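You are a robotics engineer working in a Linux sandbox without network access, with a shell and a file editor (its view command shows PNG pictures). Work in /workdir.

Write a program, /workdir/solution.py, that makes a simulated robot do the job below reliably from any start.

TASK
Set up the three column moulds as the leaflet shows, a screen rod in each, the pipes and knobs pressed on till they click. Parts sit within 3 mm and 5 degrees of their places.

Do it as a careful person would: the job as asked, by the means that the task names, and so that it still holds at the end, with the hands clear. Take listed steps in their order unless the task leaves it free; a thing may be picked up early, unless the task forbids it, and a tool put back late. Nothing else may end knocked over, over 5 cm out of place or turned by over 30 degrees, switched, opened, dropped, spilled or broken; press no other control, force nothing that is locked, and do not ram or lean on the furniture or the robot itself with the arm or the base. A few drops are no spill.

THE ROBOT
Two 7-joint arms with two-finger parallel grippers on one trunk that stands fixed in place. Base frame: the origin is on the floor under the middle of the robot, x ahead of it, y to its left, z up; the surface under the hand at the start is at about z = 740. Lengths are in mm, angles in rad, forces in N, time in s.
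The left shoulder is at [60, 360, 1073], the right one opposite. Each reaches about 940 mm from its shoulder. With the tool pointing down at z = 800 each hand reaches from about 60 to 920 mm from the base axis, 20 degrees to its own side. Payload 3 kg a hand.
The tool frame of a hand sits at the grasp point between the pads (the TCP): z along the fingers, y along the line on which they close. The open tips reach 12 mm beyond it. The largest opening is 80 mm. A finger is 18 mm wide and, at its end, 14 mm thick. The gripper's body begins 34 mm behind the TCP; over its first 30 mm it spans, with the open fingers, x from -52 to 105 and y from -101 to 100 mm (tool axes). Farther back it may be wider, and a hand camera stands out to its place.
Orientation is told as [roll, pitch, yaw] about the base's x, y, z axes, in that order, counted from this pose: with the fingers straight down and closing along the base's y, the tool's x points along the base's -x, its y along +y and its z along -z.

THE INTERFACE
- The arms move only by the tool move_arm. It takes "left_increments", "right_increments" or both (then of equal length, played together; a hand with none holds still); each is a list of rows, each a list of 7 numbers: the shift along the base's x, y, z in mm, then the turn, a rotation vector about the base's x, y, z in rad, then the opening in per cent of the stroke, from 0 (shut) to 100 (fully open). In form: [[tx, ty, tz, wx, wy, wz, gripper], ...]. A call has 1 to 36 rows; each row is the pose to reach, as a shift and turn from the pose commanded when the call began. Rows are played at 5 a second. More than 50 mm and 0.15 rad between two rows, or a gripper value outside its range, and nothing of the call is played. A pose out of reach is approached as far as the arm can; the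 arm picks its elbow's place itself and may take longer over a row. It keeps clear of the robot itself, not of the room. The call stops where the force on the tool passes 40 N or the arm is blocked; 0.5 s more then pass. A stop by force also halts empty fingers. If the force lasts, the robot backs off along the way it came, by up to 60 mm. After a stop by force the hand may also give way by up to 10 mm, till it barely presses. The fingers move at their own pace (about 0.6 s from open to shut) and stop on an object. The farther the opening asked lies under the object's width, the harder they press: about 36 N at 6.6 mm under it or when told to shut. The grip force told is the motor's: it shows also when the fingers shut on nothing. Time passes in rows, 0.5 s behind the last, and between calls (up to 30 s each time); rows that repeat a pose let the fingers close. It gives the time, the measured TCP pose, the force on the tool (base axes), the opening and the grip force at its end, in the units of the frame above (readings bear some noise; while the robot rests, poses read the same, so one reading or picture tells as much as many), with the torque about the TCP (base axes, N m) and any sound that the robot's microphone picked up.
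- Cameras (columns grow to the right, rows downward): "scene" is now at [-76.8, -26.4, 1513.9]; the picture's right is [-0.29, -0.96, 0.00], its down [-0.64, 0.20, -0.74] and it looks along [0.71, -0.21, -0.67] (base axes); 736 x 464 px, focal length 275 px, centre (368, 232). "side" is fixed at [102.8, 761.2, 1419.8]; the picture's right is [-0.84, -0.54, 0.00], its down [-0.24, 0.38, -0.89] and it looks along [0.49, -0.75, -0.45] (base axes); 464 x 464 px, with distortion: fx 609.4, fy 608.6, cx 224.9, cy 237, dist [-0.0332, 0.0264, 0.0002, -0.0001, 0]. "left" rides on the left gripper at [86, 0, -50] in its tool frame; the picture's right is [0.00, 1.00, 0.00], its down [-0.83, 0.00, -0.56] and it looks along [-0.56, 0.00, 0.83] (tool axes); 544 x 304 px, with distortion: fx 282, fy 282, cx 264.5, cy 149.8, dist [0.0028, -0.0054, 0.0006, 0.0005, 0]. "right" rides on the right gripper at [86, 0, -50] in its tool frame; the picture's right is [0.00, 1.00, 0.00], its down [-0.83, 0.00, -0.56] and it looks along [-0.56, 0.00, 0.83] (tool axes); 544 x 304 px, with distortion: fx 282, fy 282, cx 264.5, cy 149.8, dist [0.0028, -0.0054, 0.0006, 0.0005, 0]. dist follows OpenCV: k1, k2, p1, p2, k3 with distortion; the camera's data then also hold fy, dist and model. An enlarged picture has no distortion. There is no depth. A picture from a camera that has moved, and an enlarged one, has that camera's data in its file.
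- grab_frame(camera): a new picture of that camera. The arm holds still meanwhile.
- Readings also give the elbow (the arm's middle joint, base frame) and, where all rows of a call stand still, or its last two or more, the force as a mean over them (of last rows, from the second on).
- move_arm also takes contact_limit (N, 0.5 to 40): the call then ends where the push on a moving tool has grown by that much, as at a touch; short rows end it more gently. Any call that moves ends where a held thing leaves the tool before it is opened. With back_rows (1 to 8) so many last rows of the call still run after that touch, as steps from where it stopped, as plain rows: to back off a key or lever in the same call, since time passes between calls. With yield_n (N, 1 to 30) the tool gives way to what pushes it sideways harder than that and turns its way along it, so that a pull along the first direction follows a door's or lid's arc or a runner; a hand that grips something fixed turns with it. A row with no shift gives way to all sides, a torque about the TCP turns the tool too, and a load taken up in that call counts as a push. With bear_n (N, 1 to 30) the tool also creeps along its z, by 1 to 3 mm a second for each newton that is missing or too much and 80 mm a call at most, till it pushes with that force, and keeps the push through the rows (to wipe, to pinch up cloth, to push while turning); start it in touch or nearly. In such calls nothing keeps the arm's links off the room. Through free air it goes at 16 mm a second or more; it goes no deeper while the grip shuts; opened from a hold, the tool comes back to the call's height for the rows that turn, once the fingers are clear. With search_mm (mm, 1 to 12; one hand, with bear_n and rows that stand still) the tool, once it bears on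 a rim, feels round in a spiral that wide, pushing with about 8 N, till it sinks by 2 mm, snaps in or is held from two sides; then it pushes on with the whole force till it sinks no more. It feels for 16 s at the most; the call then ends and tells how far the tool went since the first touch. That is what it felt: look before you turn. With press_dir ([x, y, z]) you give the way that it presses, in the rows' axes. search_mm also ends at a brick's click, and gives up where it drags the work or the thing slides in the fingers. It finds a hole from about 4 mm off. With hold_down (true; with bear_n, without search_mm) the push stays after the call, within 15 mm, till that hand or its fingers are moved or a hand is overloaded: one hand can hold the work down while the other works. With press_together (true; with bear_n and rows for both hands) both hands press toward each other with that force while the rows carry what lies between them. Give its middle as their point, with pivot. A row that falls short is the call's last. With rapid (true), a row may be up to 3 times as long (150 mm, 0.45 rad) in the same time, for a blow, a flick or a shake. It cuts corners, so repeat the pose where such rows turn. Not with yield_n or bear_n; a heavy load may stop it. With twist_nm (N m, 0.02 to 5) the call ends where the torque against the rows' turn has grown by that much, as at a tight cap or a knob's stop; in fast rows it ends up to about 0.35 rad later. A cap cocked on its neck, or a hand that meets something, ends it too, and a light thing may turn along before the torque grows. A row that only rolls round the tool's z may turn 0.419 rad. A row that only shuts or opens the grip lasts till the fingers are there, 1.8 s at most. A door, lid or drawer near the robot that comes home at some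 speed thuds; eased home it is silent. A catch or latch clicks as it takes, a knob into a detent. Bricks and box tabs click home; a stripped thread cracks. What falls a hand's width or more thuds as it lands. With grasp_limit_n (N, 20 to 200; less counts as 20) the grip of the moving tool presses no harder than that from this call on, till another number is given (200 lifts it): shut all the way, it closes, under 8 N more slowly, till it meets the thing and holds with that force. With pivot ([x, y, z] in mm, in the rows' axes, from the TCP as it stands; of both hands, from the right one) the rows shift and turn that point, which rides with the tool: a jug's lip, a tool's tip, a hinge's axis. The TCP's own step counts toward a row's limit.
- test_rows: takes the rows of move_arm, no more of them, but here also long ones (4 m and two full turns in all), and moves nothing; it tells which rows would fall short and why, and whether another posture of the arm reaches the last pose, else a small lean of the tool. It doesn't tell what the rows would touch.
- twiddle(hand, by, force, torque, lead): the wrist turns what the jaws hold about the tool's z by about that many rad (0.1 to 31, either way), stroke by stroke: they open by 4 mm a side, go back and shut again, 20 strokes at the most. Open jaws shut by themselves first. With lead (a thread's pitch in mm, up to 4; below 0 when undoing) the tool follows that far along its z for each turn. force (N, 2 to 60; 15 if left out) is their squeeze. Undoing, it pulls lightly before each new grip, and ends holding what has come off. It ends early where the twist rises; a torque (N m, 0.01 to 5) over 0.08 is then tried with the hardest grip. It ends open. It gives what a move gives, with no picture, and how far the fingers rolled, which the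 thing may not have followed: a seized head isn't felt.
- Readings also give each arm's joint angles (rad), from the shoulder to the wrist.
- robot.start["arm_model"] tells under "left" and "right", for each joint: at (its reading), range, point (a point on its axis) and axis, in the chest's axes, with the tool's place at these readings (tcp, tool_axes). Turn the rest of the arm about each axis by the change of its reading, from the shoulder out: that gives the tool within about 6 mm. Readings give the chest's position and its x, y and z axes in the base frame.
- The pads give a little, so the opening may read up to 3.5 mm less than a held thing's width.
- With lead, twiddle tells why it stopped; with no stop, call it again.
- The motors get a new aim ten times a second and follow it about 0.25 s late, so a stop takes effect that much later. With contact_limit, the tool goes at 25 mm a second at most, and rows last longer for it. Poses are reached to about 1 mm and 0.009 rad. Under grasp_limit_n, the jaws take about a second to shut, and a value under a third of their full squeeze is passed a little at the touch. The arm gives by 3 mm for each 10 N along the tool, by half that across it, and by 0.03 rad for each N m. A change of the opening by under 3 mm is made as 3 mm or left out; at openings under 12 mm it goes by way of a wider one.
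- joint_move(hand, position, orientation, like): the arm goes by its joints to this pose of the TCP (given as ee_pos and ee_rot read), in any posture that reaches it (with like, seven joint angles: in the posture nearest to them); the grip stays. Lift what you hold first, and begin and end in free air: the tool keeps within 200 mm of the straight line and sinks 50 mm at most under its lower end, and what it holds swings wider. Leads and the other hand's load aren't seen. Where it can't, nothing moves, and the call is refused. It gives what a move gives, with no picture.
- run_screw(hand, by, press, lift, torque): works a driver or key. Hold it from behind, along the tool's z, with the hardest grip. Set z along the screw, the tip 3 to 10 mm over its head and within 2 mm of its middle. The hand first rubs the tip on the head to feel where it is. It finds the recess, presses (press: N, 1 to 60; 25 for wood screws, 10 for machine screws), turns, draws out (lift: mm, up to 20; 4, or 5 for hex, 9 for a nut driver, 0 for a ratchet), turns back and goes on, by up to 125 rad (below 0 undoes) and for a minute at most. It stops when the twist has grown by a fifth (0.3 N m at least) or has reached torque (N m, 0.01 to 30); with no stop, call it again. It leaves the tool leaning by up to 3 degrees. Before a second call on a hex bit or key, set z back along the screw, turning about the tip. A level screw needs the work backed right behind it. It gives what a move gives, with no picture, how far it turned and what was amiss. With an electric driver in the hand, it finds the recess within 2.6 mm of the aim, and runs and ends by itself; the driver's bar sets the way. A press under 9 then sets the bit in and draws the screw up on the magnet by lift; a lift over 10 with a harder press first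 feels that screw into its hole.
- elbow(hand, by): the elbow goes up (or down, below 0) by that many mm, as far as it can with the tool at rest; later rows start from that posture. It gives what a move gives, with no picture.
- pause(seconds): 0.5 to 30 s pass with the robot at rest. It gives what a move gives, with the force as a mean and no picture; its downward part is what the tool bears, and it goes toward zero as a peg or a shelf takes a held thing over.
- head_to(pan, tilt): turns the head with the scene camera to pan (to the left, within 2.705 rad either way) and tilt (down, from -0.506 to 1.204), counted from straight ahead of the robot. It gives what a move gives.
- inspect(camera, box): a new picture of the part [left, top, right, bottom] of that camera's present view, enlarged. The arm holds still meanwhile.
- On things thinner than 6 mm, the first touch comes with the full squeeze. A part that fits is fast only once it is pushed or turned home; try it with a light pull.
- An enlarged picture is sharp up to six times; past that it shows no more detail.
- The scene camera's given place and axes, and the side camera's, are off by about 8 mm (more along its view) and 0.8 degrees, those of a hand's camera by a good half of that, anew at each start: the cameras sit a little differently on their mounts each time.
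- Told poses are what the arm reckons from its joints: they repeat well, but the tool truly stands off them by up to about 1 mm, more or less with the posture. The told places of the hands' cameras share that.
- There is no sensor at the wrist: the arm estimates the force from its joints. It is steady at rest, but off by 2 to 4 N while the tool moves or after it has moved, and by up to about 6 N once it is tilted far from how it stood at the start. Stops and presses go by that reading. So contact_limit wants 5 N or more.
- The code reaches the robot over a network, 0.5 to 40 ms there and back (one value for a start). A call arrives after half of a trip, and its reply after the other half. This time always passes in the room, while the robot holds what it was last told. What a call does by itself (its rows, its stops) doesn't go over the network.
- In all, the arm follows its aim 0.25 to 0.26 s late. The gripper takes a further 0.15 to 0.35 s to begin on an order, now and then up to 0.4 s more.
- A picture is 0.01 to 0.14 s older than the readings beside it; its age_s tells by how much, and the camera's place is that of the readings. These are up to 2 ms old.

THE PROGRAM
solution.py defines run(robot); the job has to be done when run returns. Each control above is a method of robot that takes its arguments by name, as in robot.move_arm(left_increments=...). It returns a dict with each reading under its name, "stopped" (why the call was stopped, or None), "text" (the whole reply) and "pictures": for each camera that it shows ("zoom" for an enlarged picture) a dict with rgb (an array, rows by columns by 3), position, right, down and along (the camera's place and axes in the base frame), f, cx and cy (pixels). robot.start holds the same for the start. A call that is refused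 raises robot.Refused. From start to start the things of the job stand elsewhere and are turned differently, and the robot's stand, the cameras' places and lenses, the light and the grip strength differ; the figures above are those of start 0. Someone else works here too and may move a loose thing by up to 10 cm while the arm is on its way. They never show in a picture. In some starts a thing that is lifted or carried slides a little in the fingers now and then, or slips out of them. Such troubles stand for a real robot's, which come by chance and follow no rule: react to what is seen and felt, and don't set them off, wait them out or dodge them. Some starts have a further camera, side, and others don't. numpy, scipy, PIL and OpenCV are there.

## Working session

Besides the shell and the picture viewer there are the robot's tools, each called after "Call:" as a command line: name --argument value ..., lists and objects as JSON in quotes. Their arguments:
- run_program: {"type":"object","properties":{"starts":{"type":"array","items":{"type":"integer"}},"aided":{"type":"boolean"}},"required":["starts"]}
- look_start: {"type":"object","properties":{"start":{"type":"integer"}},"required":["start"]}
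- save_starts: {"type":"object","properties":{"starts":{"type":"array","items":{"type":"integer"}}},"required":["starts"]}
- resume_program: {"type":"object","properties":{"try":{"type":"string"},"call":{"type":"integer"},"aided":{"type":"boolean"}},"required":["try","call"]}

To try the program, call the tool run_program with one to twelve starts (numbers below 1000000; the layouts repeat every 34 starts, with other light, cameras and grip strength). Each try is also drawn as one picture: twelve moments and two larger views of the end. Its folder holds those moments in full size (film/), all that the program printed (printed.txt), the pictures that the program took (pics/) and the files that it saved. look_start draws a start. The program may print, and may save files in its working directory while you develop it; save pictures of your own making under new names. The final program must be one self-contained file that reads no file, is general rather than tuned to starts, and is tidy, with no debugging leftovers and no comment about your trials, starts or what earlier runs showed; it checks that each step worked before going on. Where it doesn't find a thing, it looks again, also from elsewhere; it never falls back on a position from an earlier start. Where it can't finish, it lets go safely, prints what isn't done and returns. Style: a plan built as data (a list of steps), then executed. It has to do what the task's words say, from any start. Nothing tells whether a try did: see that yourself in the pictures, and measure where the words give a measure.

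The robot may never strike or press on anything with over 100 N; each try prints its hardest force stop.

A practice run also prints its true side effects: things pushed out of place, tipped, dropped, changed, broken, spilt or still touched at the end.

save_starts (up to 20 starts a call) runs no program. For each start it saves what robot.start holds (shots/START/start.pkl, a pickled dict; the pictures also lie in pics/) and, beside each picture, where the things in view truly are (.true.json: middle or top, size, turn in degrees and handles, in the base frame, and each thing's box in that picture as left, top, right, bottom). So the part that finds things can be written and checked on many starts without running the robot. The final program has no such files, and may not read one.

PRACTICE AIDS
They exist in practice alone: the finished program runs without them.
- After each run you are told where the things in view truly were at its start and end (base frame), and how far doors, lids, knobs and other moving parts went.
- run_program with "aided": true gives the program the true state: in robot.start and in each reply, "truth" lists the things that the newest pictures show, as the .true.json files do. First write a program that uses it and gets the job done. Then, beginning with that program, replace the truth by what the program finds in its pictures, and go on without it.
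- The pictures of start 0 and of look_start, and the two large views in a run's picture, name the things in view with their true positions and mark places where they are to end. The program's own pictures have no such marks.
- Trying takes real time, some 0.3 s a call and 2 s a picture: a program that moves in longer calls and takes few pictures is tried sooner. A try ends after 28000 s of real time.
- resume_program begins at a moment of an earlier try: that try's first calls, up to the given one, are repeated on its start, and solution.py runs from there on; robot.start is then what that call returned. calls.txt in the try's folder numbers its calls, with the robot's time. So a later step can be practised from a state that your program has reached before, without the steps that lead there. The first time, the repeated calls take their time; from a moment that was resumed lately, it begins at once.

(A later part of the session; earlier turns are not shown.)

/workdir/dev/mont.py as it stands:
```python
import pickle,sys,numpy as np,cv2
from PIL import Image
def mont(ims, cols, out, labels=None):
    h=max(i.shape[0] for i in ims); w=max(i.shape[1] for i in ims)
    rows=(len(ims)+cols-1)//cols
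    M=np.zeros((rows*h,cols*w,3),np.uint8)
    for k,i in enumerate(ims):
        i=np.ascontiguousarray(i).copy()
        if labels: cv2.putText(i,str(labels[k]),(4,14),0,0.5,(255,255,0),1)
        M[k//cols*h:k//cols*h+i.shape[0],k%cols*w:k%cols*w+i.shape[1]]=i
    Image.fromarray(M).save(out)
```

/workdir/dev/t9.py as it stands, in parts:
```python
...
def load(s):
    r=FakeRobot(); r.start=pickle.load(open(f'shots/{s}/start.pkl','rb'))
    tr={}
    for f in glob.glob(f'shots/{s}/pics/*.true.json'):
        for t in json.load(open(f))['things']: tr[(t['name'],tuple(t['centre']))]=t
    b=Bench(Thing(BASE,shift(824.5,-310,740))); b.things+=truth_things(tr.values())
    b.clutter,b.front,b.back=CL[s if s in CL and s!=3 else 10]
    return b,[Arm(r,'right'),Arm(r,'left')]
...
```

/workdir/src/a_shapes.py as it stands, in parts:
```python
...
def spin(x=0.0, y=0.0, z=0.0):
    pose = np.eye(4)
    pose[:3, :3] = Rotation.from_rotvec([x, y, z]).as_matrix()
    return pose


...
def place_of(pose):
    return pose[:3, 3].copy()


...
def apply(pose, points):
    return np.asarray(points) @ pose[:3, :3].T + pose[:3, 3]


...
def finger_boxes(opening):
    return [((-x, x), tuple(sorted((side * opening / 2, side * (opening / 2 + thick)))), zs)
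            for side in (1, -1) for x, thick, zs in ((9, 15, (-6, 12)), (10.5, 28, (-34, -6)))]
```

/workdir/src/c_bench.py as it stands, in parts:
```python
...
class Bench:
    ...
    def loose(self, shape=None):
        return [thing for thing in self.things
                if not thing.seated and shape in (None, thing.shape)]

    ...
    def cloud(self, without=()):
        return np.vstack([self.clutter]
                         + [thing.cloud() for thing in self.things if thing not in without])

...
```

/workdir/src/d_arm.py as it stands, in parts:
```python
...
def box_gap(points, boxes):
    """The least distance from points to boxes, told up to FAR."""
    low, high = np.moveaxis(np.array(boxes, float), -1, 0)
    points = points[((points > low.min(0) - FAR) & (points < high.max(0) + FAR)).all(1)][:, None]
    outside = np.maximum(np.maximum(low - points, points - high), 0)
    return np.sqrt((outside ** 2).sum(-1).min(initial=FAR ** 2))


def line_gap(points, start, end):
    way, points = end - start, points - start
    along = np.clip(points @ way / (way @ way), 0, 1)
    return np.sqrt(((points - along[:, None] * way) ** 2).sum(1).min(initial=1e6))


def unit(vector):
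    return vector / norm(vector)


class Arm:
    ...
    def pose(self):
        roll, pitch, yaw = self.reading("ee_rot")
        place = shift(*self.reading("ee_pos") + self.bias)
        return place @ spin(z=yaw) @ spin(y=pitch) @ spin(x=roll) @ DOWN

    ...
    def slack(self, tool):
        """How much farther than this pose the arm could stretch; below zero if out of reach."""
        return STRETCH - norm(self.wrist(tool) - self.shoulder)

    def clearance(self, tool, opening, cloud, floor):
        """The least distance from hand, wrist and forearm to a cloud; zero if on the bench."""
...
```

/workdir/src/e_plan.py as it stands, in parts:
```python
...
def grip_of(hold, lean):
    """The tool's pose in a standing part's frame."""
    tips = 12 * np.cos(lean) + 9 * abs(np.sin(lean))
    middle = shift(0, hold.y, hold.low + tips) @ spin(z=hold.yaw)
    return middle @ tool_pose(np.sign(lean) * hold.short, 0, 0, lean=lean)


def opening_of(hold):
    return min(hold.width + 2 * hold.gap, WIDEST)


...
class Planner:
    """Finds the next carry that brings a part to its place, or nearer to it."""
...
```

```bash
cd /workdir; cat src/e_plan.py; cat dev/t1.py; cat dev/t9.py; cat dev/t7.py
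```

```text
# ---------------------------------------------------------------- choosing grasps

# One carry: the part, taken at `source` by an arm whose tool has the pose `grip` in the part's
# frame, and brought to `goal`, which is either its place or a free spot on the bench.
Leg = namedtuple("Leg", "cost arm thing hold grip source goal final")
LEANS = (0.0, 0.17, -0.17, 0.32, -0.32, 0.47, -0.47, 0.62, -0.62, 0.72, -0.72)
LEAN_COST, LEAST_GAP = 40.0, 3.0


def grip_of(hold, lean):
    """The tool's pose in a standing part's frame."""
    tips = 12 * np.cos(lean) + 9 * abs(np.sin(lean))
    middle = shift(0, hold.y, hold.low + tips) @ spin(z=hold.yaw)
    return middle @ tool_pose(np.sign(lean) * hold.short, 0, 0, lean=lean)


def opening_of(hold):
    return min(hold.width + 2 * hold.gap, WIDEST)


def cheapest(legs):
    return min(filter(None, legs), key=lambda leg: leg.cost, default=None)


class Planner:
    """Finds the next carry that brings a part to its place, or nearer to it."""

    def __init__(self, bench, arms):
        self.bench, self.arms = bench, arms

    def stance(self, arm, shape, pose, hold, grip, cloud):
        """The cost of the best way to hold a part at a pose, and the pose turned to suit it."""
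        best, near = None, None
        for turn in shape.turns:
            turned = pose @ spin(z=turn)
            tool = turned @ grip
            slack, off = arm.slack(tool), arm.yaw(tool)[1]
            outward = arm.yaw(tool)[0] - np.arctan2(*(tool[:3, 3] - arm.shoulder)[1::-1])
            cost = 0.4 * max(25 - slack, 0) + 2 * abs(outward)
            if slack < 2 or off > YAW_PLAY or (best and cost > best[0]):
                continue
            if near is None:
                near = cloud[norm(cloud[:, :2] - pose[:2, 3], axis=1) < 400]
            gap = arm.clearance(tool, opening_of(hold), near, self.bench.floor)
            cost += 0.08 * max(FAR - gap, 0) ** 2 / 2
            if gap > LEAST_GAP and (best is None or cost < best[0]):
                best = cost, turned
        return best

    def direct(self, thing, pose, seat, without=()):
        """The best carry from a pose on the bench straight to the part's place."""
        cloud, best = self.bench.cloud((thing, *without)), None
        holds = [hold for hold in thing.shape.holds if hold.final]
        for lean, arm, hold in product(LEANS[:-2], self.arms, holds):
            cost = LEAN_COST * abs(lean) + 3 * holds.index(hold)
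            if best and cost > best.cost:
                continue
            grip = grip_of(hold, lean)
            if not any(arm.slack(seat @ spin(z=turn) @ grip) > 2 for turn in ROUND[::3]):
                continue
            take = self.stance(arm, thing.shape, pose, hold, grip, cloud)
            put = take and self.stance(arm, thing.shape, seat, hold, grip, cloud)
            if put:
                leg = Leg(cost + take[0] + put[0], arm, thing, hold, grip, take[1], put[1], True)
                best = cheapest([best, leg])
        return best

    def takes(self, thing, without=()):
        """The ways to pick a part up at all, the best first."""
        cloud, legs = self.bench.cloud((thing, *without)), []
        for lean, arm, hold in product(LEANS, self.arms, thing.shape.holds):
            grip = grip_of(hold, lean)
            take = self.stance(arm, thing.shape, thing.pose, hold, grip, cloud)
            if take:
                cost = take[0] + LEAN_COST * abs(lean) + hold.short + 5 * self.arms.index(arm)
                legs.append(Leg(cost, arm, thing, hold, grip, take[1], None, False))
        return sorted(legs, key=lambda leg: leg.cost)

    def spots(self, thing, cloud):
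        """Free poses on the bench for a part, the near and roomy ones first."""
        bench, found = self.bench, []
        foot = thing.shape.cloud[::max(1, len(thing.shape.cloud) // 80)] * (1, 1, 0)
        others = cKDTree(cloud[:, :2])
        for x, y in product(XS[::15], YS[::15]):
            pose = shift(x, y, bench.floor) @ spin(z=heading_of(bench.base.pose))
            points = apply(pose, foot)
            if bench.holds(points, 25).all():
                room = others.query(points[:, :2], distance_upper_bound=80)[0].min()
                if room > 20:
                    way = norm(place_of(pose) - place_of(thing.pose))
                    found.append((0.1 * way - min(room, 70), pose))
        return [pose for _, pose in sorted(found, key=lambda pair: pair[0])]

    def relay(self, thing, takes, worth):
        """The best carry to a free spot, given what it costs to go on from each spot."""
        cloud, legs, onward = self.bench.cloud([thing]), [], {}
        spots = self.spots(thing, cloud)
        for take in takes[:6]:
            for k, spot in enumerate(spots):
                put = self.stance(take.arm, thing.shape, spot, take.hold, take.grip, cloud)
                if put and k not in onward and len(onward) < 40:
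                    onward[k] = worth(spot)
                if put and onward.get(k) is not None:
                    way = norm(place_of(spot) - place_of(thing.pose))
                    cost = take.cost + put[0] + onward[k] + 0.03 * way
                    legs.append(take._replace(cost=cost, goal=put[1]))
                if len(legs) >= 8:
                    break
            if legs:
                break
        return cheapest(legs)

    def next_leg(self, shape, seat):
        parts = self.bench.loose(shape)
        best = cheapest(self.direct(part, part.pose, seat) for part in parts)
        if best:
            return best
        for part in parts:
            def onward(spot):
                leg = self.direct(part, spot, seat)
                return leg and leg.cost

            best = self.relay(part, self.takes(part), onward)
            if best:
                return best
        return self.clear_way(parts)

    def clear_way(self, parts):
        """A carry that takes another loose part out of the way of one of these."""
        for part in parts:
            def distance(pose):
                return norm(place_of(pose) - place_of(part.pose))

            near = [other for other in self.bench.loose()
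                    if other is not part and distance(other.pose) < 260]
            near.sort(key=lambda other: distance(other.pose))
            for blockers in [[other] for other in near] + [near]:
                if not self.takes(part, blockers):
                    continue
                for other in blockers:
                    leg = self.relay(other, self.takes(other),
                                     lambda spot: 0.0 if distance(spot) > 260 else None)
                    if leg:
                        return leg
        return None

import sys,pickle,time,glob; sys.path.insert(0,'dev')
from mont import mont
for _f in sorted(glob.glob('src/[a-y]_*.py')): exec(compile(open(_f).read(),_f,'exec'))
np.set_printoptions(precision=2,suppress=True,linewidth=160)
def T(q):
    t=np.eye(4); t[:3,:3]=q['R']; t[:3,3]=q['p']; return t
def mkview(cam,q,w=80): return View(cam,q['pic'],T(q),w)
def draw(v,things,k=1,others=None,window=1):
    im=cv2.resize(np.uint8(v.rgb),None,fx=k,fy=k,interpolation=cv2.INTER_CUBIC)
    for t in things:
        e,_=v.edges(t,window,v.cover([o for o in (things if others is None else others) if o is not t]))
        if e is None: continue
        for u,w,g in zip(v.project(e.points),e.weights,e.gaps):
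            cv2.circle(im,tuple(np.int32(((u+.5)*k-.5)*16)),8,(0,255,255) if w>.25 and abs(g)<window else (255,0,0),-1,cv2.LINE_AA,4)
    for f in v.fingers:
        p=v.project(f); cv2.polylines(im,[np.int32(p[hull_of(p)]*k)],True,(255,255,0))
    return cv2.rotate(im,cv2.ROTATE_180)
SH={s.name:s for s in KIT}
def truth_things(tr):
    out=[]
    for t in tr:
        s=SH[t['name'].split()[-1]]
        out.append(Thing(s,shift(*t['centre'][:2],t['foot_top_z'][0])@spin(z=wrap(np.radians(t['yaw']+90),np.pi) if s is YOKE else 0)))
    return out
def topmap(b,extra=()):
    im=np.full((*CELLS.shape[:2],3),60,np.uint8); im[b.holds(CELLS)]=(110,120,130)
    P=np.vstack([b.cloud(),*extra]); P=P[np.argsort(P[:,2])]
    col=cv2.applyColorMap(np.uint8(np.clip((P[:,2]-740)/200,0,1)*255)[:,None],cv2.COLORMAP_JET)[:,0,::-1]
    for p,c in zip(P,col): cv2.circle(im,(int((p[1]-YS[0])/CELL),int((p[0]-XS[0])/CELL)),1,c.tolist(),-1)
    return cv2.rotate(im,cv2.ROTATE_180)
exec(open('dev/t1.py').read())
import json
CL=pickle.load(open('dev/clutter.pkl','rb'))
class FakeRobot: pass
def load(s):
    r=FakeRobot(); r.start=pickle.load(open(f'shots/{s}/start.pkl','rb'))
    tr={}
    for f in glob.glob(f'shots/{s}/pics/*.true.json'):
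        for t in json.load(open(f))['things']: tr[(t['name'],tuple(t['centre']))]=t
    b=Bench(Thing(BASE,shift(824.5,-310,740))); b.things+=truth_things(tr.values())
    b.clutter,b.front,b.back=CL[s if s in CL and s!=3 else 10]
    return b,[Arm(r,'right'),Arm(r,'left')]
Z={BUNG:8,PIPE:30,YOKE:90,ROD:42,LID:132,KNOB:172}
if __name__=='__main__':
  for s in map(int,sys.argv[1:]):
    b,arms=load(s); P=Planner(b,arms); out=''; t0=time.time()
    for sh in Z:
        out+=' |'+sh.name
        for y in ([0] if sh is YOKE else SOCKETS):
            seat=b.base.pose@shift(0,y,Z[sh])
            for _ in range(5):
                leg=P.next_leg(sh,seat)
                if leg is None: out+=' NONE %s'%[place_of(t.pose)[:2] for t in b.loose(sh)]; b.loose(sh) and b.things.remove(b.loose(sh)[0]); break
                lean=tilt_of(leg.grip@DOWN); cl=b.cloud([leg.thing])
                g=[leg.arm.clearance(p@leg.grip,opening_of(leg.hold),cl,740) for p in (leg.source,leg.goal)]
                out+=' %s%s%.0f/%.0f,%.0f'%('' if leg.final else '[%s %s>%s]'%(leg.arm.side[0],leg.thing.shape.name,place_of(leg.goal)[:2].astype(int)),'F' if leg.hold.width==56 and sh is BUNG else '',np.degrees(lean),*g)+('s' if leg.hold.short else '')
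                leg.thing.pose=leg.goal
                if leg.final: leg.thing.seated=True; break
    print(s,'%.0fs'%(time.time()-t0),out)
exec(open('dev/t1.py').read())
CAL=pickle.load(open('dev/cal.pkl','rb')); ims=[]; CL={}
for s in CAL:
    S=pickle.load(open(f'runs/006_start{s}/shots.pkl','rb')); cam=Camera(); cam.error,cam.bench,B=CAL[s]
    tr={(t['name'],tuple(t['centre'])):t for q in S[:3] for t in q['truth']}
    TH=truth_things(tr.values()); t0=time.time()
    Vs=[mkview(cam,q) for q in S[:3]]
    b=Bench(Thing(BASE,B)); b.find_edges(Vs); b.search(Vs); t1=time.time(); b.map_clutter(Vs); t2=time.time()
    print(s,'%.1f %.1f'%(t1-t0,t2-t1),len(b.clutter),{k.name:b.missing(k) for k in KIT if b.missing(k)},' '.join('%s %.1f'%(t.shape.name[0],min(norm(place_of(o.pose)[:2]-place_of(t.pose)[:2]) for o in TH if o.shape is t.shape)) for t in b.loose()))
    for v in Vs:
        t0=time.time(); b.confirm([v],b.loose()); print('   ',len(b.things),'%.1fs'%(time.time()-t0),end='')
    print(' ',[round(max(v.match(t,b.things).merit for v in Vs),2).item() for t in b.loose()])
    ims.append(topmap(b)); CL[s]=(b.clutter,b.front,b.back)
pickle.dump(CL,open('dev/clutter.pkl','wb'))
mont(ims,2,'pics/m.png',list(CAL))
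```

View /workdir/start0/pics/000_scene.png

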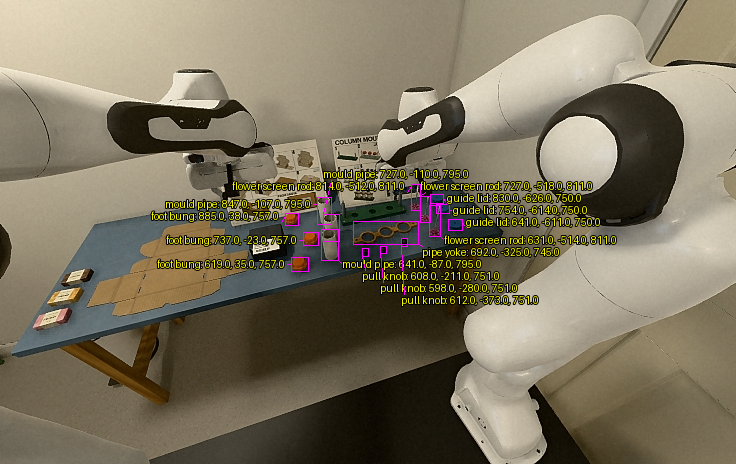

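```bash
cd /workdir; ls pics runs; cat dev/mont.py; cat dev/exp5.py | head -120; ls runs/008_start0 runs/008_start0/pics | head -60
```

```text
pics:
a.png
b.png
c.png
m.png

runs:
002_start1
003_start0
004_start0
005_start0
006_start1
006_start10
006_start11
006_start14
006_start2
006_start3
006_start4
006_start6
007_start0
008_start0
import pickle,sys,numpy as np,cv2
from PIL import Image
def mont(ims, cols, out, labels=None):
    h=max(i.shape[0] for i in ims); w=max(i.shape[1] for i in ims)
    rows=(len(ims)+cols-1)//cols
    M=np.zeros((rows*h,cols*w,3),np.uint8)
    for k,i in enumerate(ims):
        i=np.ascontiguousarray(i).copy()
        if labels: cv2.putText(i,str(labels[k]),(4,14),0,0.5,(255,255,0),1)
        M[k//cols*h:k//cols*h+i.shape[0],k%cols*w:k%cols*w+i.shape[1]]=i
    Image.fromarray(M).save(out)
def run(robot):
    Arm.verbose=True
    A = Arm(robot,'right'); L = Arm(robot,'left')
    def fine(p,R,n=3):
        for i in range(n):
            q,Q=A.pose()
            A.go(A.p+(np.array(p)-q), R@Q.T@A.R, hold=1)
    def tr(r,name):
        r=A.frame('truth'); print('   truth',[(t['name'],t['centre'],t['tilt']) for t in r['truth'] if t['centre'][0]>780 and -280<t['centre'][1]<-200] if isinstance(r['truth'],list) else r['truth'])
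    S=np.array([824.3,-230.0])
    def job(name,xy,z,yaw,w,zlift,zpre,zseat,lim,look,size,yaw2=0.8):
        print('==',name)
        g=(w+16)/0.8
        A.go([*xy,zlift],ori(yaw),g=g); A.go([*xy,z+60],hold=1); A.zoom([*xy,z-look],size,name+' pre')
        A.go([*xy,z],hold=1); A.frame(name+' open')
        A.go(g=0,hold=3); print(A.r['right_gripper_force'])
        A.go([*xy,zlift],hold=1); A.frame(name+' held'); A.zoom(A.p-[0,0,look],size,name+' held')
        A.go([*S,zlift],ori(yaw2)); A.go([*S,zpre+25],hold=1); A.frame(name+' over'); A.zoom(A.p-[0,0,look+15],size+30,name+' over')
        A.go([*S,zpre],hold=1); fine([*S,zpre],ori(yaw2))
        A.go([*S,zseat-4],step=4,contact_limit=8)
        A.go()
        if lim:
            A.go(A.p-[0,0,22],step=1.5,contact_limit=lim)
            A.go()
        A.go(g=g,hold=2)
        A.go([*S,zlift],hold=1); tr(A.r,name)
    A.g=0
    A.go([*S,906],step=4,contact_limit=8); A.go(g=25,hold=2); A.go([*S,1000],hold=1); tr(0,0); A.zoom([*S,900],80,'rod placed')
    job('lid',[641,-611],762,0,56,970,950,894,0,10,70)
    job('knob',[598,-280],754,0,23,980,942,930,36,3,50)
    A.go([600,-450,1050],ori(0))
    L.go([640,150,1050],ori(-1.7)); L.go([700,100,1000],ori(-3.5))
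    az=np.arctan2(38-360,885-60); d=np.array([np.cos(az),np.sin(az),0]); R=ori(az-np.pi,0.63,az); P=np.array([885,38,761])-8*d
    L.go(P-60*d+[0,0,150],R,hold=1); print(L.r['left_joint angles'])
    L.go(P-20*d+[0,0,60],R,hold=1); print(L.r['left_joint angles']); L.frame('far')
    L.go(P,R,hold=2,step=10,contact_limit=10); print(L.r['left_joint angles'],L.r['left_elbow']); L.frame('far')
    robot.inspect(camera='side',box=[0,180,280,460]); robot.inspect(camera='scene',box=[190,160,350,260])
    L.go(g=0,hold=3); L.go(P+[0,0,40]-10*d,R,step=10,hold=1); L.frame('far')
    L.go(P+[0,0,2]+4*d,R,step=10,hold=2); print(L.r['left_joint angles'])
    L.go(P+[0,0,2]+10*d,R,step=10,hold=2); print(L.r['left_joint angles'])
    pickle.dump(A.shots+L.shots, open('shots.pkl','wb'))
runs/008_start0:
calls.txt
film
film.png
pics
printed.txt
shots.pkl
solution.py

runs/008_start0/pics:
080_right.json
080_right.png
081_zoom.json
081_zoom.png
085_zoom.json
085_zoom.png
087_right.json
087_right.png
091_right.json
091_right.png
092_zoom.json
092_zoom.png
096_right.json
096_right.png
097_zoom.json
097_zoom.png
107_right.json
107_right.png
111_zoom.json
111_zoom.png
113_right.json
113_right.png
117_right.json
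117_right.png
118_zoom.json
118_zoom.png
121_right.json
121_right.png
122_zoom.json
122_zoom.png
135_right.json
135_right.png
143_left.json
143_left.png
145_left.json
145_left.png
146_zoom.json
146_zoom.png
147_zoom.json
147_zoom.png
150_left.json
150_left.png
```

```bash
cd /workdir; ls runs/002_start1/pics runs/003_start0/pics runs/004_start0/pics | grep png | tr '\n' ' '; cat runs/008_start0/printed.txt | head -80; cat dev/explib.py
```

```text
000_left.png 000_right.png 000_scene.png 000_side.png 000_left.png 000_right.png 000_scene.png 000_side.png 002_scene.png 003_zoom.png 004_zoom.png 006_right.png 007_zoom.png 000_left.png 000_right.png 000_scene.png 000_side.png 003_right.png 004_zoom.png 005_zoom.png 006_zoom.png 007_zoom.png 008_zoom.png 009_zoom.png 013_right.png 014_zoom.png 015_zoom.png 016_zoom.png 018_right.png 019_zoom.png 020_zoom.png 021_zoom.png 023_right.png 024_zoom.png 025_zoom.png 026_zoom.png 031_right.png 032_zoom.png 033_zoom.png 034_zoom.png 036_zoom.png 037_zoom.png 040_right.png 041_zoom.png 042_zoom.png 043_zoom.png 044_zoom.png 047_zoom.png 050_zoom.png 051_zoom.png right go [ 824.3 -230.   906. ] at [ 824.4 -230.   907.6] rot [-0.002, 0.004, 0.799] F [0.4, 0.0, 4.7] w 5.2 None []
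right go [ 824.3 -230.   906. ] at [ 824.4 -230.1  905.5] rot [-0.002, 0.004, 0.799] F [1.3, -1.0, 1.3] w 20.4 None []
right go [ 824.3 -230.  1000. ] at [ 824.2 -229.9 1000.7] rot [0.004, 0.002, 0.799] F [1.2, 0.3, -0.1] w 20.4 None []
   truth [('foot bung', [825.0, -230.0, 765.0], 0), ('flower screen rod', [824.0, -230.0, 853.0], 0), ('mould pipe', [825.0, -230.0, 825.0], 0)]
== lid
right go [ 641. -611.  970.] at [ 642.5 -610.   969.8] rot [0.005, -0.005, 0.0] F [-0.7, -1.0, -0.4] w 71.4 None []
right go [ 641. -611.  822.] at [ 641.5 -611.1  821.8] rot [0.007, -0.005, 0.0] F [0.3, 0.1, 0.1] w 71.4 None []
right go [ 641. -611.  762.] at [ 641.1 -611.3  761.5] rot [0.007, -0.005, -0.002] F [1.6, 0.4, 0.7] w 71.4 None []
right go [ 641. -611.  762.] at [ 641.  -611.2  761.4] rot [0.007, -0.005, 0.0] F [1.6, 0.0, 0.4] w 55.1 None []
35.7
right go [ 641. -611.  970.] at [ 640.6 -610.9  969.9] rot [0.005, -0.005, -0.002] F [2.0, -0.2, 1.5] w 55.1 None []
right go [ 824.3 -230.   970. ] at [ 824.3 -230.1  969.7] rot [0.002, -0.003, 0.8] F [1.5, -0.4, -0.6] w 55.1 None []
right go [ 824.3 -230.   975. ] at [ 823.9 -230.1  974.8] rot [0.003, -0.003, 0.798] F [1.2, 0.2, -1.1] w 55.1 None []
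right go [ 824.3 -230.   950. ] at [ 823.9 -230.1  949.3] rot [0.003, -0.003, 0.798] F [0.6, 0.5, 0.7] w 55.1 None []
right go [ 824.7 -229.9  950.7] at [ 824.8 -230.3  949.8] rot [0.004, -0.003, 0.806] F [-0.6, -0.2, 0.8] w 55.1 None []
right go [ 824.2 -229.6  950.9] at [ 824.1 -230.3  950.2] rot [-0.002, 0.003, 0.798] F [0.0, -0.1, 1.2] w 55.1 None []
right go [ 824.4 -229.3  950.7] at [ 824.2 -229.2  950. ] rot [0.0, 0.003, 0.798] F [-0.1, -0.6, 0.5] w 55.1 None []
right go [ 824.3 -230.   890. ] at [ 824.3 -229.9  893.4] rot [0.002, -0.002, 0.799] F [1.2, -0.3, 7.2] w 55.1 None []
right go [ 824.3 -230.   890. ] at [ 824.4 -229.9  893.4] rot [0.003, -0.002, 0.799] F [1.3, -0.4, 7.5] w 55.1 None []
right go [ 824.3 -230.   890. ] at [ 824.3 -230.1  893.5] rot [0.003, -0.002, 0.799] F [1.8, -1.2, 1.2] w 72.2 None []
right go [ 824.3 -230.   970. ] at [ 824.1 -230.4  969.5] rot [0.002, -0.002, 0.799] F [1.2, -0.4, -0.1] w 72.2 None []
   truth [('foot bung', [825.0, -230.0, 765.0], 0), ('flower screen rod', [824.0, -230.0, 853.0], 0), ('guide lid', [824.0, -230.0, 882.0], 0), ('mould pipe', [825.0, -230.0, 825.0], 0)]
== knob
right go [ 598. -280.  980.] at [ 597.9 -280.   979.6] rot [0.005, -0.005, -0.003] F [1.7, 1.5, 1.6] w 39.2 None []
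right go [ 598. -280.  814.] at [ 598.4 -280.5  813.4] rot [0.004, 0.0, 0.0] F [-0.9, -0.2, 0.3] w 39.2 None []
right go [ 598. -280.  754.] at [ 597.7 -280.1  754. ] rot [0.004, 0.0, 0.001] F [0.5, -0.5, 0.8] w 39.2 None []
right go [ 598. -280.  754.] at [ 597.7 -280.   753.6] rot [0.004, 0.0, 0.001] F [0.2, -0.8, 1.1] w 21.8 None []
36.6
right go [ 598. -280.  980.] at [ 598.2 -280.2  979.6] rot [0.004, -0.003, 0.0] F [-0.3, 0.2, -0.4] w 21.8 None []
right go [ 824.3 -230.   980. ] at [ 824.7 -230.3  979. ] rot [0.006, -0.003, 0.801] F [0.7, -0.9, 0.0] w 21.8 None []
right go [ 824.3 -230.   967. ] at [ 824.6 -230.9  966.6] rot [0.006, -0.004, 0.799] F [1.1, 0.5, -0.1] w 21.8 None []
right go [ 824.3 -230.   942. ] at [ 824.3 -230.1  941.3] rot [0.006, -0.004, 0.799] F [0.4, -0.3, 0.5] w 21.8 None []
right go [ 824.3 -229.9  942.7] at [ 824.6 -229.8  943.3] rot [0.002, 0.003, 0.799] F [0.5, 0.5, 0.7] w 21.8 None []
right go [ 824.  -230.1  941.4] at [ 824.5 -230.1  940.9] rot [-0.007, 0.0, 0.808] F [-0.1, 0.1, 0.0] w 21.8 None []
right go [ 823.8 -230.   942.5] at [ 823.3 -229.9  941.7] rot [0.005, -0.003, 0.8] F [0.2, -0.1, 1.5] w 21.8 None []
right go [ 824.3 -230.   926. ] at [ 824.5 -230.1  926.5] rot [0.003, -0.003, 0.8] F [1.5, 1.2, 1.9] w 21.8 None []
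right go [ 824.3 -230.   926. ] at [ 824.4 -230.   926.4] rot [0.005, -0.003, 0.8] F [1.5, 1.1, 2.6] w 21.8 None []
right go [ 824.3 -230.   904. ] at [ 826.6 -229.2  923.5] rot [-0.004, -0.018, 0.799] F [-0.6, -0.6, 29.2] w 21.8 None ['heard: snap']
right go [ 826.6 -229.2  923.5] at [ 826.7 -229.5  923.5] rot [-0.003, -0.019, 0.799] F [-0.6, 0.0, 29.4] w 21.8 None []
right go [ 826.6 -229.2  923.5] at [ 827.5 -229.8  924. ] rot [-0.003, -0.019, 0.799] F [1.4, -0.5, 0.8] w 38.9 None []
right go [ 824.3 -230.   980. ] at [ 821.5 -231.3  960.3] rot [0.0, -0.008, 0.799] F [0.6, -0.7, 1.5] w 38.9 None []
   truth [('foot bung', [825.0, -230.0, 765.0], 0), ('flower screen rod', [826.0, -230.0, 853.0], 0), ('guide lid', [825.0, -230.0, 882.0], 0), ('mould pipe', [825.0, -230.0, 825.0], 0), ('pull knob', [826.0, -230.0, 923.0], 0)]
right go [ 600. -450. 1050.] at [ 599.8 -449.7 1049.9] rot [0.007, -0.002, -0.004] F [0.8, -0.5, 1.0] w 38.9 None []
left go [ 640.  150. 1050.] at [ 640.   149.8 1049.8] rot [-0.005, 0.0, -1.703] F [0.9, 0.8, -0.9] w 79.9 None []
left go [ 700.  100. 1000.] at [ 699.9  100.1 1000.5] rot [0.003, -0.002, 2.782] F [1.2, 1.0, -0.7] w 79.9 None []
left go [821.7  62.7 911. ] at [821.1  62.8 910.7] rot [0.004, 0.627, 2.772] F [-1.1, 2.8, -2.0] w 79.9 None []
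[0.255, 0.826, 0.126, 1.496, -0.269, 0.204, -2.958]
left go [858.9  48.2 821. ] at [858.5  48.6 821. ] rot [0.004, 0.628, 2.772] F [-2.1, 1.8, -2.4] w 79.9 None []
[0.272, 1.152, 0.127, 1.141, -0.286, 0.234, -2.967]
left go [877.5  40.9 761. ] at [862.   47.1 808.9] rot [0.002, 0.627, 2.772] F [-0.1, 1.8, -1.7] w 79.9 stopped in row 3 (left hand): the force on the tool changed by as much as was asked; the commanded pose now lies on the row's line, as far along as the tool got ["stopped in row 3 (left hand): the force on the tool changed by as much as was asked; the commanded pose now lies on the row's line, as far along as the tool got"]
[0.274, 1.197, 0.131, 1.086, -0.29, 0.244, -2.971] [369.0, 262.0, 1112.1]
left go [862.   47.1 808.9] at [862.8  46.9 809. ] rot [0.002, 0.632, 2.772] F [0.2, 1.9, -2.3] w 0.0 None []
left go [868.2  44.5 801. ] at [868.6  44.1 800.7] rot [0.002, 0.63, 2.771] F [-0.9, 1.3, -0.6] w 0.0 None []
left go [881.3  39.5 763. ] at [887.8  35.  793.1] rot [0.0, 0.656, 2.768] F [-1.5, 2.1, -2.3] w 8.1 stopped in row 7 (left hand): the force on the tool passed its limit at 42 N (the readings are from after the stop); the commanded pose is now the measured one ['stops so far: 1, the hardest at 42 N', 'stopped in row 7 (left hand): the force on the tool passed its limit at 42 N (the readings are from after the stop); the commanded pose is now the measured one']
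[0.295, 1.429, 0.168, 0.709, -0.279, 0.36, -3.023]
left go [886.9  37.3 763. ] at [892.7  36.4 789.8] rot [0.0, 0.658, 2.77] F [-5.8, 3.6, 29.2] w 0.0 None ['stops so far: 1, the hardest at 42 N']
[0.347, 1.531, 0.065, 0.52, -0.087, 0.435, -3.119]
import numpy as np, cv2, pickle
from scipy.spatial.transform import Rotation as Rot
R0 = np.diag([-1.0, 1.0, -1.0])
def rpy(v): return Rot.from_euler('xyz', v).as_matrix() @ R0
def ori(yaw=0, lean=0, az=0):
    """fingers lean by `lean` toward azimuth az"""
    ax = np.array([np.sin(az), -np.cos(az), 0])
    return Rot.from_rotvec(ax*lean).as_matrix() @ Rot.from_rotvec([0,0,yaw]).as_matrix() @ R0
class Arm:
    verbose = False
    def __init__(s, robot, side):
        s.robot, s.side = robot, side
        s.r = robot.start
        s.p = np.array(s.r[side+'_ee_pos']); s.R = rpy(s.r[side+'_ee_rot']); s.g = 100
        s.shots = []
    def pose(s): return np.array(s.r[s.side+'_ee_pos']), rpy(s.r[s.side+'_ee_rot'])
    def go(s, p=None, R=None, g=None, step=40, hold=0, **kw):
        p = s.p if p is None else np.array(p, float); R = s.R if R is None else R; g = s.g if g is None else g
        d = p - s.p; w = Rot.from_matrix(R @ s.R.T).as_rotvec()
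        n = max(1, int(np.ceil(max(np.linalg.norm(d)/step, np.linalg.norm(w)/0.13))))
        rows = [[*map(float, d*i/n), *map(float, w*i/n), g] for i in range(1, n+1)]
        rows += [rows[-1]]*hold
        s.r = s.robot.move_arm(**{s.side+'_increments': rows}, **kw)
        s.g = g
        q, Q = s.pose()
        e = np.linalg.norm(q-p)
        if s.verbose: print(s.side, 'go', p.round(1), 'at', q, 'rot', s.r[s.side+'_ee_rot'], 'F', s.r[s.side+'_force'], 'w', s.r[s.side+'_gripper_width'], s.r['stopped'], [l for l in s.r['text'].split('\n') if not l.startswith(('left','right','chest','head','t:','truth'))])
        if s.r['stopped'] or e > 4: s.p, s.R = q, Q
        else: s.p, s.R = p, R
        return s.r
    def cam(s):
        q, Q = s.pose()
        a = np.arctan2(0.5615, 0.8275)
        return q + Q @ [86,0,-51], Q @ np.array([[0,1,0],[-np.cos(a),0,-np.sin(a)],[-np.sin(a),0,np.cos(a)]]).T
    def zoom(s, X, size, tag=''):
        c, C = s.cam(); v = C.T @ (np.array(X,float)-c)
        u = 264.5+282*v[0]/v[2]; w = 149.8+282*v[1]/v[2]
        h = 282*size/2/np.linalg.norm(v); h = max(h, 25.4); hw = h*544/304
        u = np.clip(u, hw, 544-hw); w = np.clip(w, h, 304-h)
        box = [max(0,int(u-hw)), max(0,int(w-h)), min(544,int(u+hw)), min(304,int(w+h))]
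        r = s.robot.inspect(camera=s.side, box=box)
        s.shots.append(dict(tag=tag, pic=r['pictures']['zoom'], p=s.pose()[0], R=s.pose()[1], box=box, truth=r.get('truth')))
        return r
    def frame(s, tag=''):
        r = s.robot.grab_frame(camera=s.side)
        s.shots.append(dict(tag=tag, pic=r['pictures'][s.side], p=s.pose()[0], R=s.pose()[1], truth=r.get('truth')))
        return r
```

View /workdir/runs/003_start0/pics/007_zoom.png

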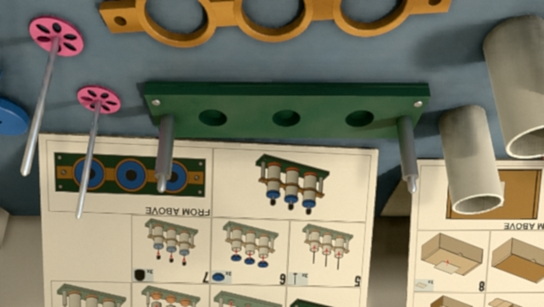

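```bash
cd /workdir; cat > dev/t10.py <<'EOF'
import sys
_a=sys.argv[1:]; sys.argv=sys.argv[:1]
exec(open('dev/t9.py').read())
def parts(arm,tool,opening,cloud):
    boxes = BODY + finger_boxes(opening)
    loc=apply(inv(tool),cloud)
    out=[round(float(box_gap(loc,[b])),1) for b in boxes]
    wrist = arm.wrist(tool); back = unit(arm.shoulder - wrist)
    across = 75 * unit(np.cross(back, tool[:3, 2])); flange = apply(tool, (0, 0, -FLANGE))
    links = [(apply(tool, (0, 0, -150)), flange), (wrist - across, wrist + across),(wrist, wrist + 150 * back)]
    return out,[round(float(line_gap(cloud,*l)-LINK_RADIUS),1) for l in links], round(float(wrist[2]),1)
for s in map(int,_a):
    b,arms=load(s); P=Planner(b,arms)
    far=max(b.loose(BUNG),key=lambda t:t.pose[0,3])
    print('start',s,'far',place_of(far.pose))
    cl=b.cloud([far])
    for arm in arms:
      for hold in BUNG.holds:
        for lean in LEANS:
            g=grip_of(hold,lean); best=None
            for turn in ROUND:
                tool=far.pose@spin(z=turn)@g
                if arm.slack(tool)>2 and arm.yaw(tool)[1]<YAW_PLAY:
                    print(arm.side,hold.width,hold.short,lean,round(np.degrees(turn)),'slack %.0f'%arm.slack(tool),'gap %.1f'%arm.clearance(tool,opening_of(hold),cl,740),parts(arm,tool,opening_of(hold),cl))
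EOF
python dev/t10.py 0 1 6 | cut -c1-200 | head -70
```

```text
start 0 far [885.  38. 740.]
left 44 0.0 0.62 150 slack 3 gap 1.0 ([30.0, 22.0, 1.0, 30.0, 30.0, 30.0, 23.1, 30.0], [32.1, 17.9, 28.4], 896.8)
left 44 0.0 0.62 165 slack 3 gap 0.0 ([20.9, 20.6, 0.0, 30.0, 30.0, 30.0, 30.0, 30.0], [32.8, 23.8, 27.7], 896.1)
left 44 0.0 -0.62 330 slack 3 gap 0.0 ([30.0, 22.0, 30.0, 0.0, 23.1, 30.0, 30.0, 30.0], [32.1, 17.9, 28.4], 896.8)
left 44 0.0 -0.62 345 slack 3 gap 0.0 ([20.9, 20.6, 30.0, 0.0, 30.0, 30.0, 30.0, 30.0], [32.8, 23.8, 27.7], 896.1)
left 44 0.0 0.72 150 slack 8 gap -4.2 ([30.0, 13.4, 0.0, 30.0, 30.0, 30.0, 23.5, 30.0], [22.2, -4.2, 9.5], 877.8)
left 44 0.0 0.72 165 slack 8 gap 0.0 ([21.3, 12.1, 0.0, 30.0, 30.0, 30.0, 30.0, 30.0], [22.7, 2.5, 8.4], 876.8)
left 44 0.0 0.72 180 slack 5 gap 2.5 ([16.1, 6.1, 14.0, 30.0, 30.0, 30.0, 30.0, 30.0], [29.3, 2.5, 18.9], 887.3)
left 44 0.0 -0.72 0 slack 5 gap 0.0 ([16.1, 6.1, 30.0, 14.0, 30.0, 30.0, 30.0, 30.0], [29.3, 2.5, 18.9], 887.3)
left 44 0.0 -0.72 315 slack 4 gap 0.0 ([14.3, 9.7, 30.0, 0.0, 16.7, 21.9, 30.0, 30.0], [23.8, -11.0, 21.0], 889.5)
left 44 0.0 -0.72 330 slack 8 gap 0.0 ([30.0, 13.4, 30.0, 0.0, 23.5, 30.0, 30.0, 30.0], [22.2, -4.2, 9.5], 877.8)
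left 44 0.0 -0.72 345 slack 8 gap 0.0 ([21.3, 12.1, 30.0, 0.0, 30.0, 30.0, 30.0, 30.0], [22.7, 2.5, 8.4], 876.8)
left 56 0.0 0.72 150 slack 5 gap -14.3 ([29.5, 6.8, 0.0, 30.0, 30.0, 30.0, 15.3, 24.5], [12.2, -14.3, -0.4], 867.9)
left 56 0.0 0.72 165 slack 5 gap -7.5 ([21.3, 5.5, 0.0, 30.0, 30.0, 30.0, 25.1, 30.0], [12.8, -7.5, -1.5], 866.8)
left 56 0.0 -0.72 330 slack 5 gap 0.0 ([29.5, 6.8, 30.0, 0.0, 15.3, 24.5, 30.0, 30.0], [12.2, -14.3, -0.4], 867.9)
left 56 0.0 -0.72 345 slack 5 gap 0.0 ([21.3, 5.5, 30.0, 0.0, 25.1, 30.0, 30.0, 30.0], [12.8, -7.5, -1.5], 866.8)
left 56 7 0.62 150 slack 4 gap -1.2 ([29.1, 5.2, 0.0, 30.0, 30.0, 30.0, 17.3, 25.2], [12.7, -1.2, 9.5], 877.9)
left 56 7 0.62 165 slack 5 gap 0.0 ([21.5, 3.9, 0.0, 30.0, 30.0, 30.0, 26.3, 30.0], [13.3, 4.5, 8.7], 877.2)
left 56 7 -0.62 330 slack 4 gap 0.0 ([29.1, 5.2, 30.0, 0.0, 17.3, 25.2, 30.0, 30.0], [12.7, -1.2, 9.5], 877.9)
left 56 7 -0.62 345 slack 5 gap 0.0 ([21.5, 3.9, 30.0, 0.0, 26.3, 30.0, 30.0, 30.0], [13.3, 4.5, 8.7], 877.2)
left 56 7 0.72 150 slack 9 gap -23.5 ([24.3, 0.0, 0.0, 30.0, 30.0, 30.0, 17.9, 26.4], [3.3, -23.5, -9.4], 859.0)
left 56 7 0.72 165 slack 9 gap -16.8 ([22.5, 0.0, 0.0, 30.0, 30.0, 30.0, 26.7, 30.0], [3.6, -16.8, -10.6], 857.9)
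left 56 7 0.72 180 slack 6 gap -15.3 ([16.1, 0.0, 14.0, 30.0, 30.0, 30.0, 30.0, 30.0], [12.4, -15.3, 0.7], 869.0)
left 56 7 -0.72 0 slack 6 gap 0.0 ([16.1, 0.0, 30.0, 13.1, 30.0, 30.0, 30.0, 30.0], [12.4, -15.3, 0.7], 869.0)
left 56 7 -0.72 315 slack 5 gap 0.0 ([10.1, 0.0, 30.0, 0.0, 8.3, 14.0, 30.0, 30.0], [4.1, -29.2, 3.0], 871.3)
left 56 7 -0.72 330 slack 9 gap 0.0 ([24.3, 0.0, 30.0, 0.0, 17.9, 26.4, 30.0, 30.0], [3.3, -23.5, -9.4], 859.0)
left 56 7 -0.72 345 slack 9 gap 0.0 ([22.5, 0.0, 30.0, 0.0, 26.7, 30.0, 30.0, 30.0], [3.6, -16.8, -10.6], 857.9)
start 1 far [884.  32. 740.]
left 44 0.0 0.72 150 slack 7 gap -3.8 ([0.0, 9.3, 0.0, 30.0, 30.0, 20.0, 26.4, 30.0], [22.3, -3.8, 9.3], 877.6)
left 44 0.0 0.72 165 slack 7 gap 0.0 ([0.0, 0.0, 1.2, 30.0, 30.0, 18.8, 30.0, 30.0], [23.6, 3.0, 8.6], 876.9)
left 44 0.0 0.72 180 slack 3 gap 0.0 ([0.0, 0.0, 15.5, 30.0, 30.0, 13.4, 30.0, 30.0], [29.1, 4.0, 19.3], 887.6)
left 44 0.0 -0.72 0 slack 3 gap 0.0 ([0.0, 0.0, 30.0, 0.0, 30.0, 30.0, 30.0, 13.4], [29.1, 4.0, 19.3], 887.6)
left 44 0.0 -0.72 315 slack 3 gap 0.0 ([15.6, 12.5, 30.0, 0.0, 20.1, 25.2, 30.0, 27.7], [23.6, -11.0, 20.8], 889.1)
left 44 0.0 -0.72 330 slack 7 gap 0.0 ([0.0, 9.3, 30.0, 0.0, 26.4, 30.0, 30.0, 20.0], [22.3, -3.8, 9.3], 877.6)
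left 44 0.0 -0.72 345 slack 7 gap 0.0 ([0.0, 0.0, 30.0, 0.0, 30.0, 30.0, 30.0, 18.8], [23.6, 3.0, 8.6], 876.9)
left 56 0.0 0.72 150 slack 4 gap -13.9 ([0.0, 8.4, 0.2, 30.0, 24.7, 14.4, 21.1, 28.4], [12.4, -13.9, -0.6], 867.7)
left 56 0.0 0.72 165 slack 4 gap -6.9 ([0.0, 0.0, 1.8, 30.0, 25.8, 12.8, 29.4, 30.0], [13.7, -6.9, -1.4], 867.0)
left 56 0.0 -0.72 330 slack 4 gap 0.0 ([0.0, 8.4, 30.0, 0.0, 21.1, 28.4, 24.7, 14.4], [12.4, -13.9, -0.6], 867.7)
left 56 0.0 -0.72 345 slack 4 gap 0.0 ([0.0, 0.0, 30.0, 0.0, 29.4, 30.0, 25.8, 12.8], [13.7, -6.9, -1.4], 867.0)
left 56 7 0.62 150 slack 3 gap -0.9 ([0.3, 7.0, 0.0, 30.0, 24.8, 16.1, 20.2, 29.3], [12.7, -0.9, 9.4], 877.8)
left 56 7 0.62 165 slack 3 gap 0.0 ([0.0, 0.0, 0.0, 30.0, 24.8, 11.8, 30.0, 30.0], [14.4, 4.7, 9.0], 877.3)
left 56 7 -0.62 330 slack 3 gap 0.0 ([0.3, 7.0, 30.0, 0.0, 20.2, 29.3, 24.8, 16.1], [12.7, -0.9, 9.4], 877.8)
left 56 7 -0.62 345 slack 3 gap 0.0 ([0.0, 0.0, 30.0, 0.0, 30.0, 30.0, 24.8, 11.8], [14.4, 4.7, 9.0], 877.3)
left 56 7 0.72 150 slack 8 gap -23.0 ([4.0, 0.0, 0.0, 30.0, 24.7, 16.7, 20.4, 30.0], [3.4, -23.0, -9.4], 858.8)
left 56 7 0.72 165 slack 8 gap -16.3 ([0.0, 0.0, 0.0, 30.0, 24.8, 11.8, 30.0, 30.0], [3.8, -16.3, -10.4], 858.0)
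left 56 7 0.72 180 slack 4 gap -12.7 ([0.0, 0.0, 12.6, 30.0, 22.4, 6.1, 30.0, 30.0], [11.4, -12.7, 1.0], 869.4)
left 56 7 -0.72 0 slack 4 gap 0.0 ([0.0, 0.0, 30.0, 0.0, 30.0, 30.0, 22.4, 6.1], [11.4, -12.7, 1.0], 869.4)
left 56 7 -0.72 315 slack 4 gap 0.0 ([11.0, 0.0, 30.0, 0.0, 11.8, 16.6, 29.3, 29.4], [4.1, -30.0, 2.6], 870.9)
left 56 7 -0.72 330 slack 8 gap 0.0 ([4.0, 0.0, 30.0, 0.0, 20.4, 30.0, 24.7, 16.7], [3.4, -23.0, -9.4], 858.8)
left 56 7 -0.72 345 slack 8 gap 0.0 ([0.0, 0.0, 30.0, 0.0, 30.0, 30.0, 24.8, 11.8], [3.8, -16.3, -10.4], 858.0)
start 6 far [866. -14. 740.]
right 44 0.0 0.62 180 slack 6 gap -9.5 ([0.0, 0.0, 29.1, 20.4, 28.1, 15.1, 1.0, 0.0], [42.7, -9.5, 0.6], 904.9)
right 44 0.0 0.62 195 slack 11 gap -13.5 ([0.0, 0.0, 29.7, 21.4, 27.4, 10.5, 0.0, 0.0], [28.0, -13.5, -7.4], 896.7)
right 44 0.0 0.62 210 slack 11 gap -14.2 ([0.0, 0.0, 30.0, 24.2, 30.0, 10.8, 0.0, 1.4], [20.7, -14.2, -8.0], 896.3)
right 44 0.0 -0.62 0 slack 6 gap -9.5 ([0.0, 0.0, 21.0, 0.0, 1.0, 0.0, 28.1, 15.1], [42.7, -9.5, 0.6], 904.9)
right 44 0.0 -0.62 15 slack 11 gap -13.5 ([0.0, 0.0, 22.2, 0.0, 0.0, 0.0, 27.4, 10.5], [28.0, -13.5, -7.4], 896.7)
right 44 0.0 -0.62 30 slack 11 gap -14.2 ([0.0, 0.0, 25.1, 1.2, 0.0, 1.4, 30.0, 10.8], [20.7, -14.2, -8.0], 896.3)
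right 44 0.0 -0.62 45 slack 7 gap -14.5 ([0.0, 0.0, 28.3, 1.2, 2.8, 9.5, 30.0, 21.6], [9.4, -14.5, -2.1], 903.8)
right 44 0.0 0.72 180 slack 12 gap -31.2 ([0.0, 0.0, 23.2, 19.4, 28.1, 15.1, 1.0, 0.0], [33.8, -31.2, -16.5], 889.2)
right 44 0.0 0.72 195 slack 16 gap -36.1 ([0.0, 0.0, 25.3, 22.3, 27.5, 10.2, 0.0, 0.0], [15.6, -36.1, -27.6], 877.6)
right 44 0.0 0.72 210 slack 16 gap -30.6 ([0.0, 0.0, 30.0, 26.6, 30.0, 9.1, 0.0, 2.6], [5.9, -30.6, -25.3], 877.0)
right 44 0.0 -0.72 0 slack 12 gap 0.0 ([0.0, 0.0, 20.1, 0.0, 1.0, 0.0, 28.1, 15.1], [33.8, -31.2, -16.5], 889.2)
right 44 0.0 -0.72 15 slack 16 gap 0.0 ([0.0, 0.0, 23.2, 0.0, 0.0, 0.0, 27.5, 10.2], [15.6, -36.1, -27.6], 877.6)
right 44 0.0 -0.72 30 slack 16 gap 0.0 ([0.0, 0.0, 27.5, 1.3, 0.0, 2.6, 30.0, 9.1], [5.9, -30.6, -25.3], 877.0)
right 44 0.0 -0.72 45 slack 13 gap 0.0 ([0.0, 0.0, 30.0, 1.3, 3.1, 10.6, 30.0, 19.5], [4.9, -29.2, -17.2], 887.8)
right 44 0.0 -0.72 60 slack 3 gap 0.0 ([3.5, 0.0, 30.0, 0.0, 10.0, 18.6, 29.1, 30.0], [-10.4, -17.9, -3.5], 902.5)
right 56 0.0 0.62 180 slack 4 gap -18.3 ([0.0, 0.0, 23.3, 13.0, 22.1, 9.1, 1.2, 0.0], [38.1, -18.3, -8.9], 895.0)
right 56 0.0 0.62 195 slack 8 gap -23.2 ([0.0, 0.0, 23.9, 14.5, 22.0, 4.5, 0.0, 0.0], [22.5, -23.2, -16.8], 886.7)
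right 56 0.0 0.62 210 slack 9 gap -24.0 ([0.0, 0.0, 30.0, 17.4, 28.6, 7.1, 0.0, 5.5], [14.5, -24.0, -17.4], 886.3)
right 56 0.0 -0.62 0 slack 4 gap 0.0 ([0.0, 0.0, 13.3, 0.0, 1.2, 0.0, 22.1, 9.1], [38.1, -18.3, -8.9], 895.0)
```

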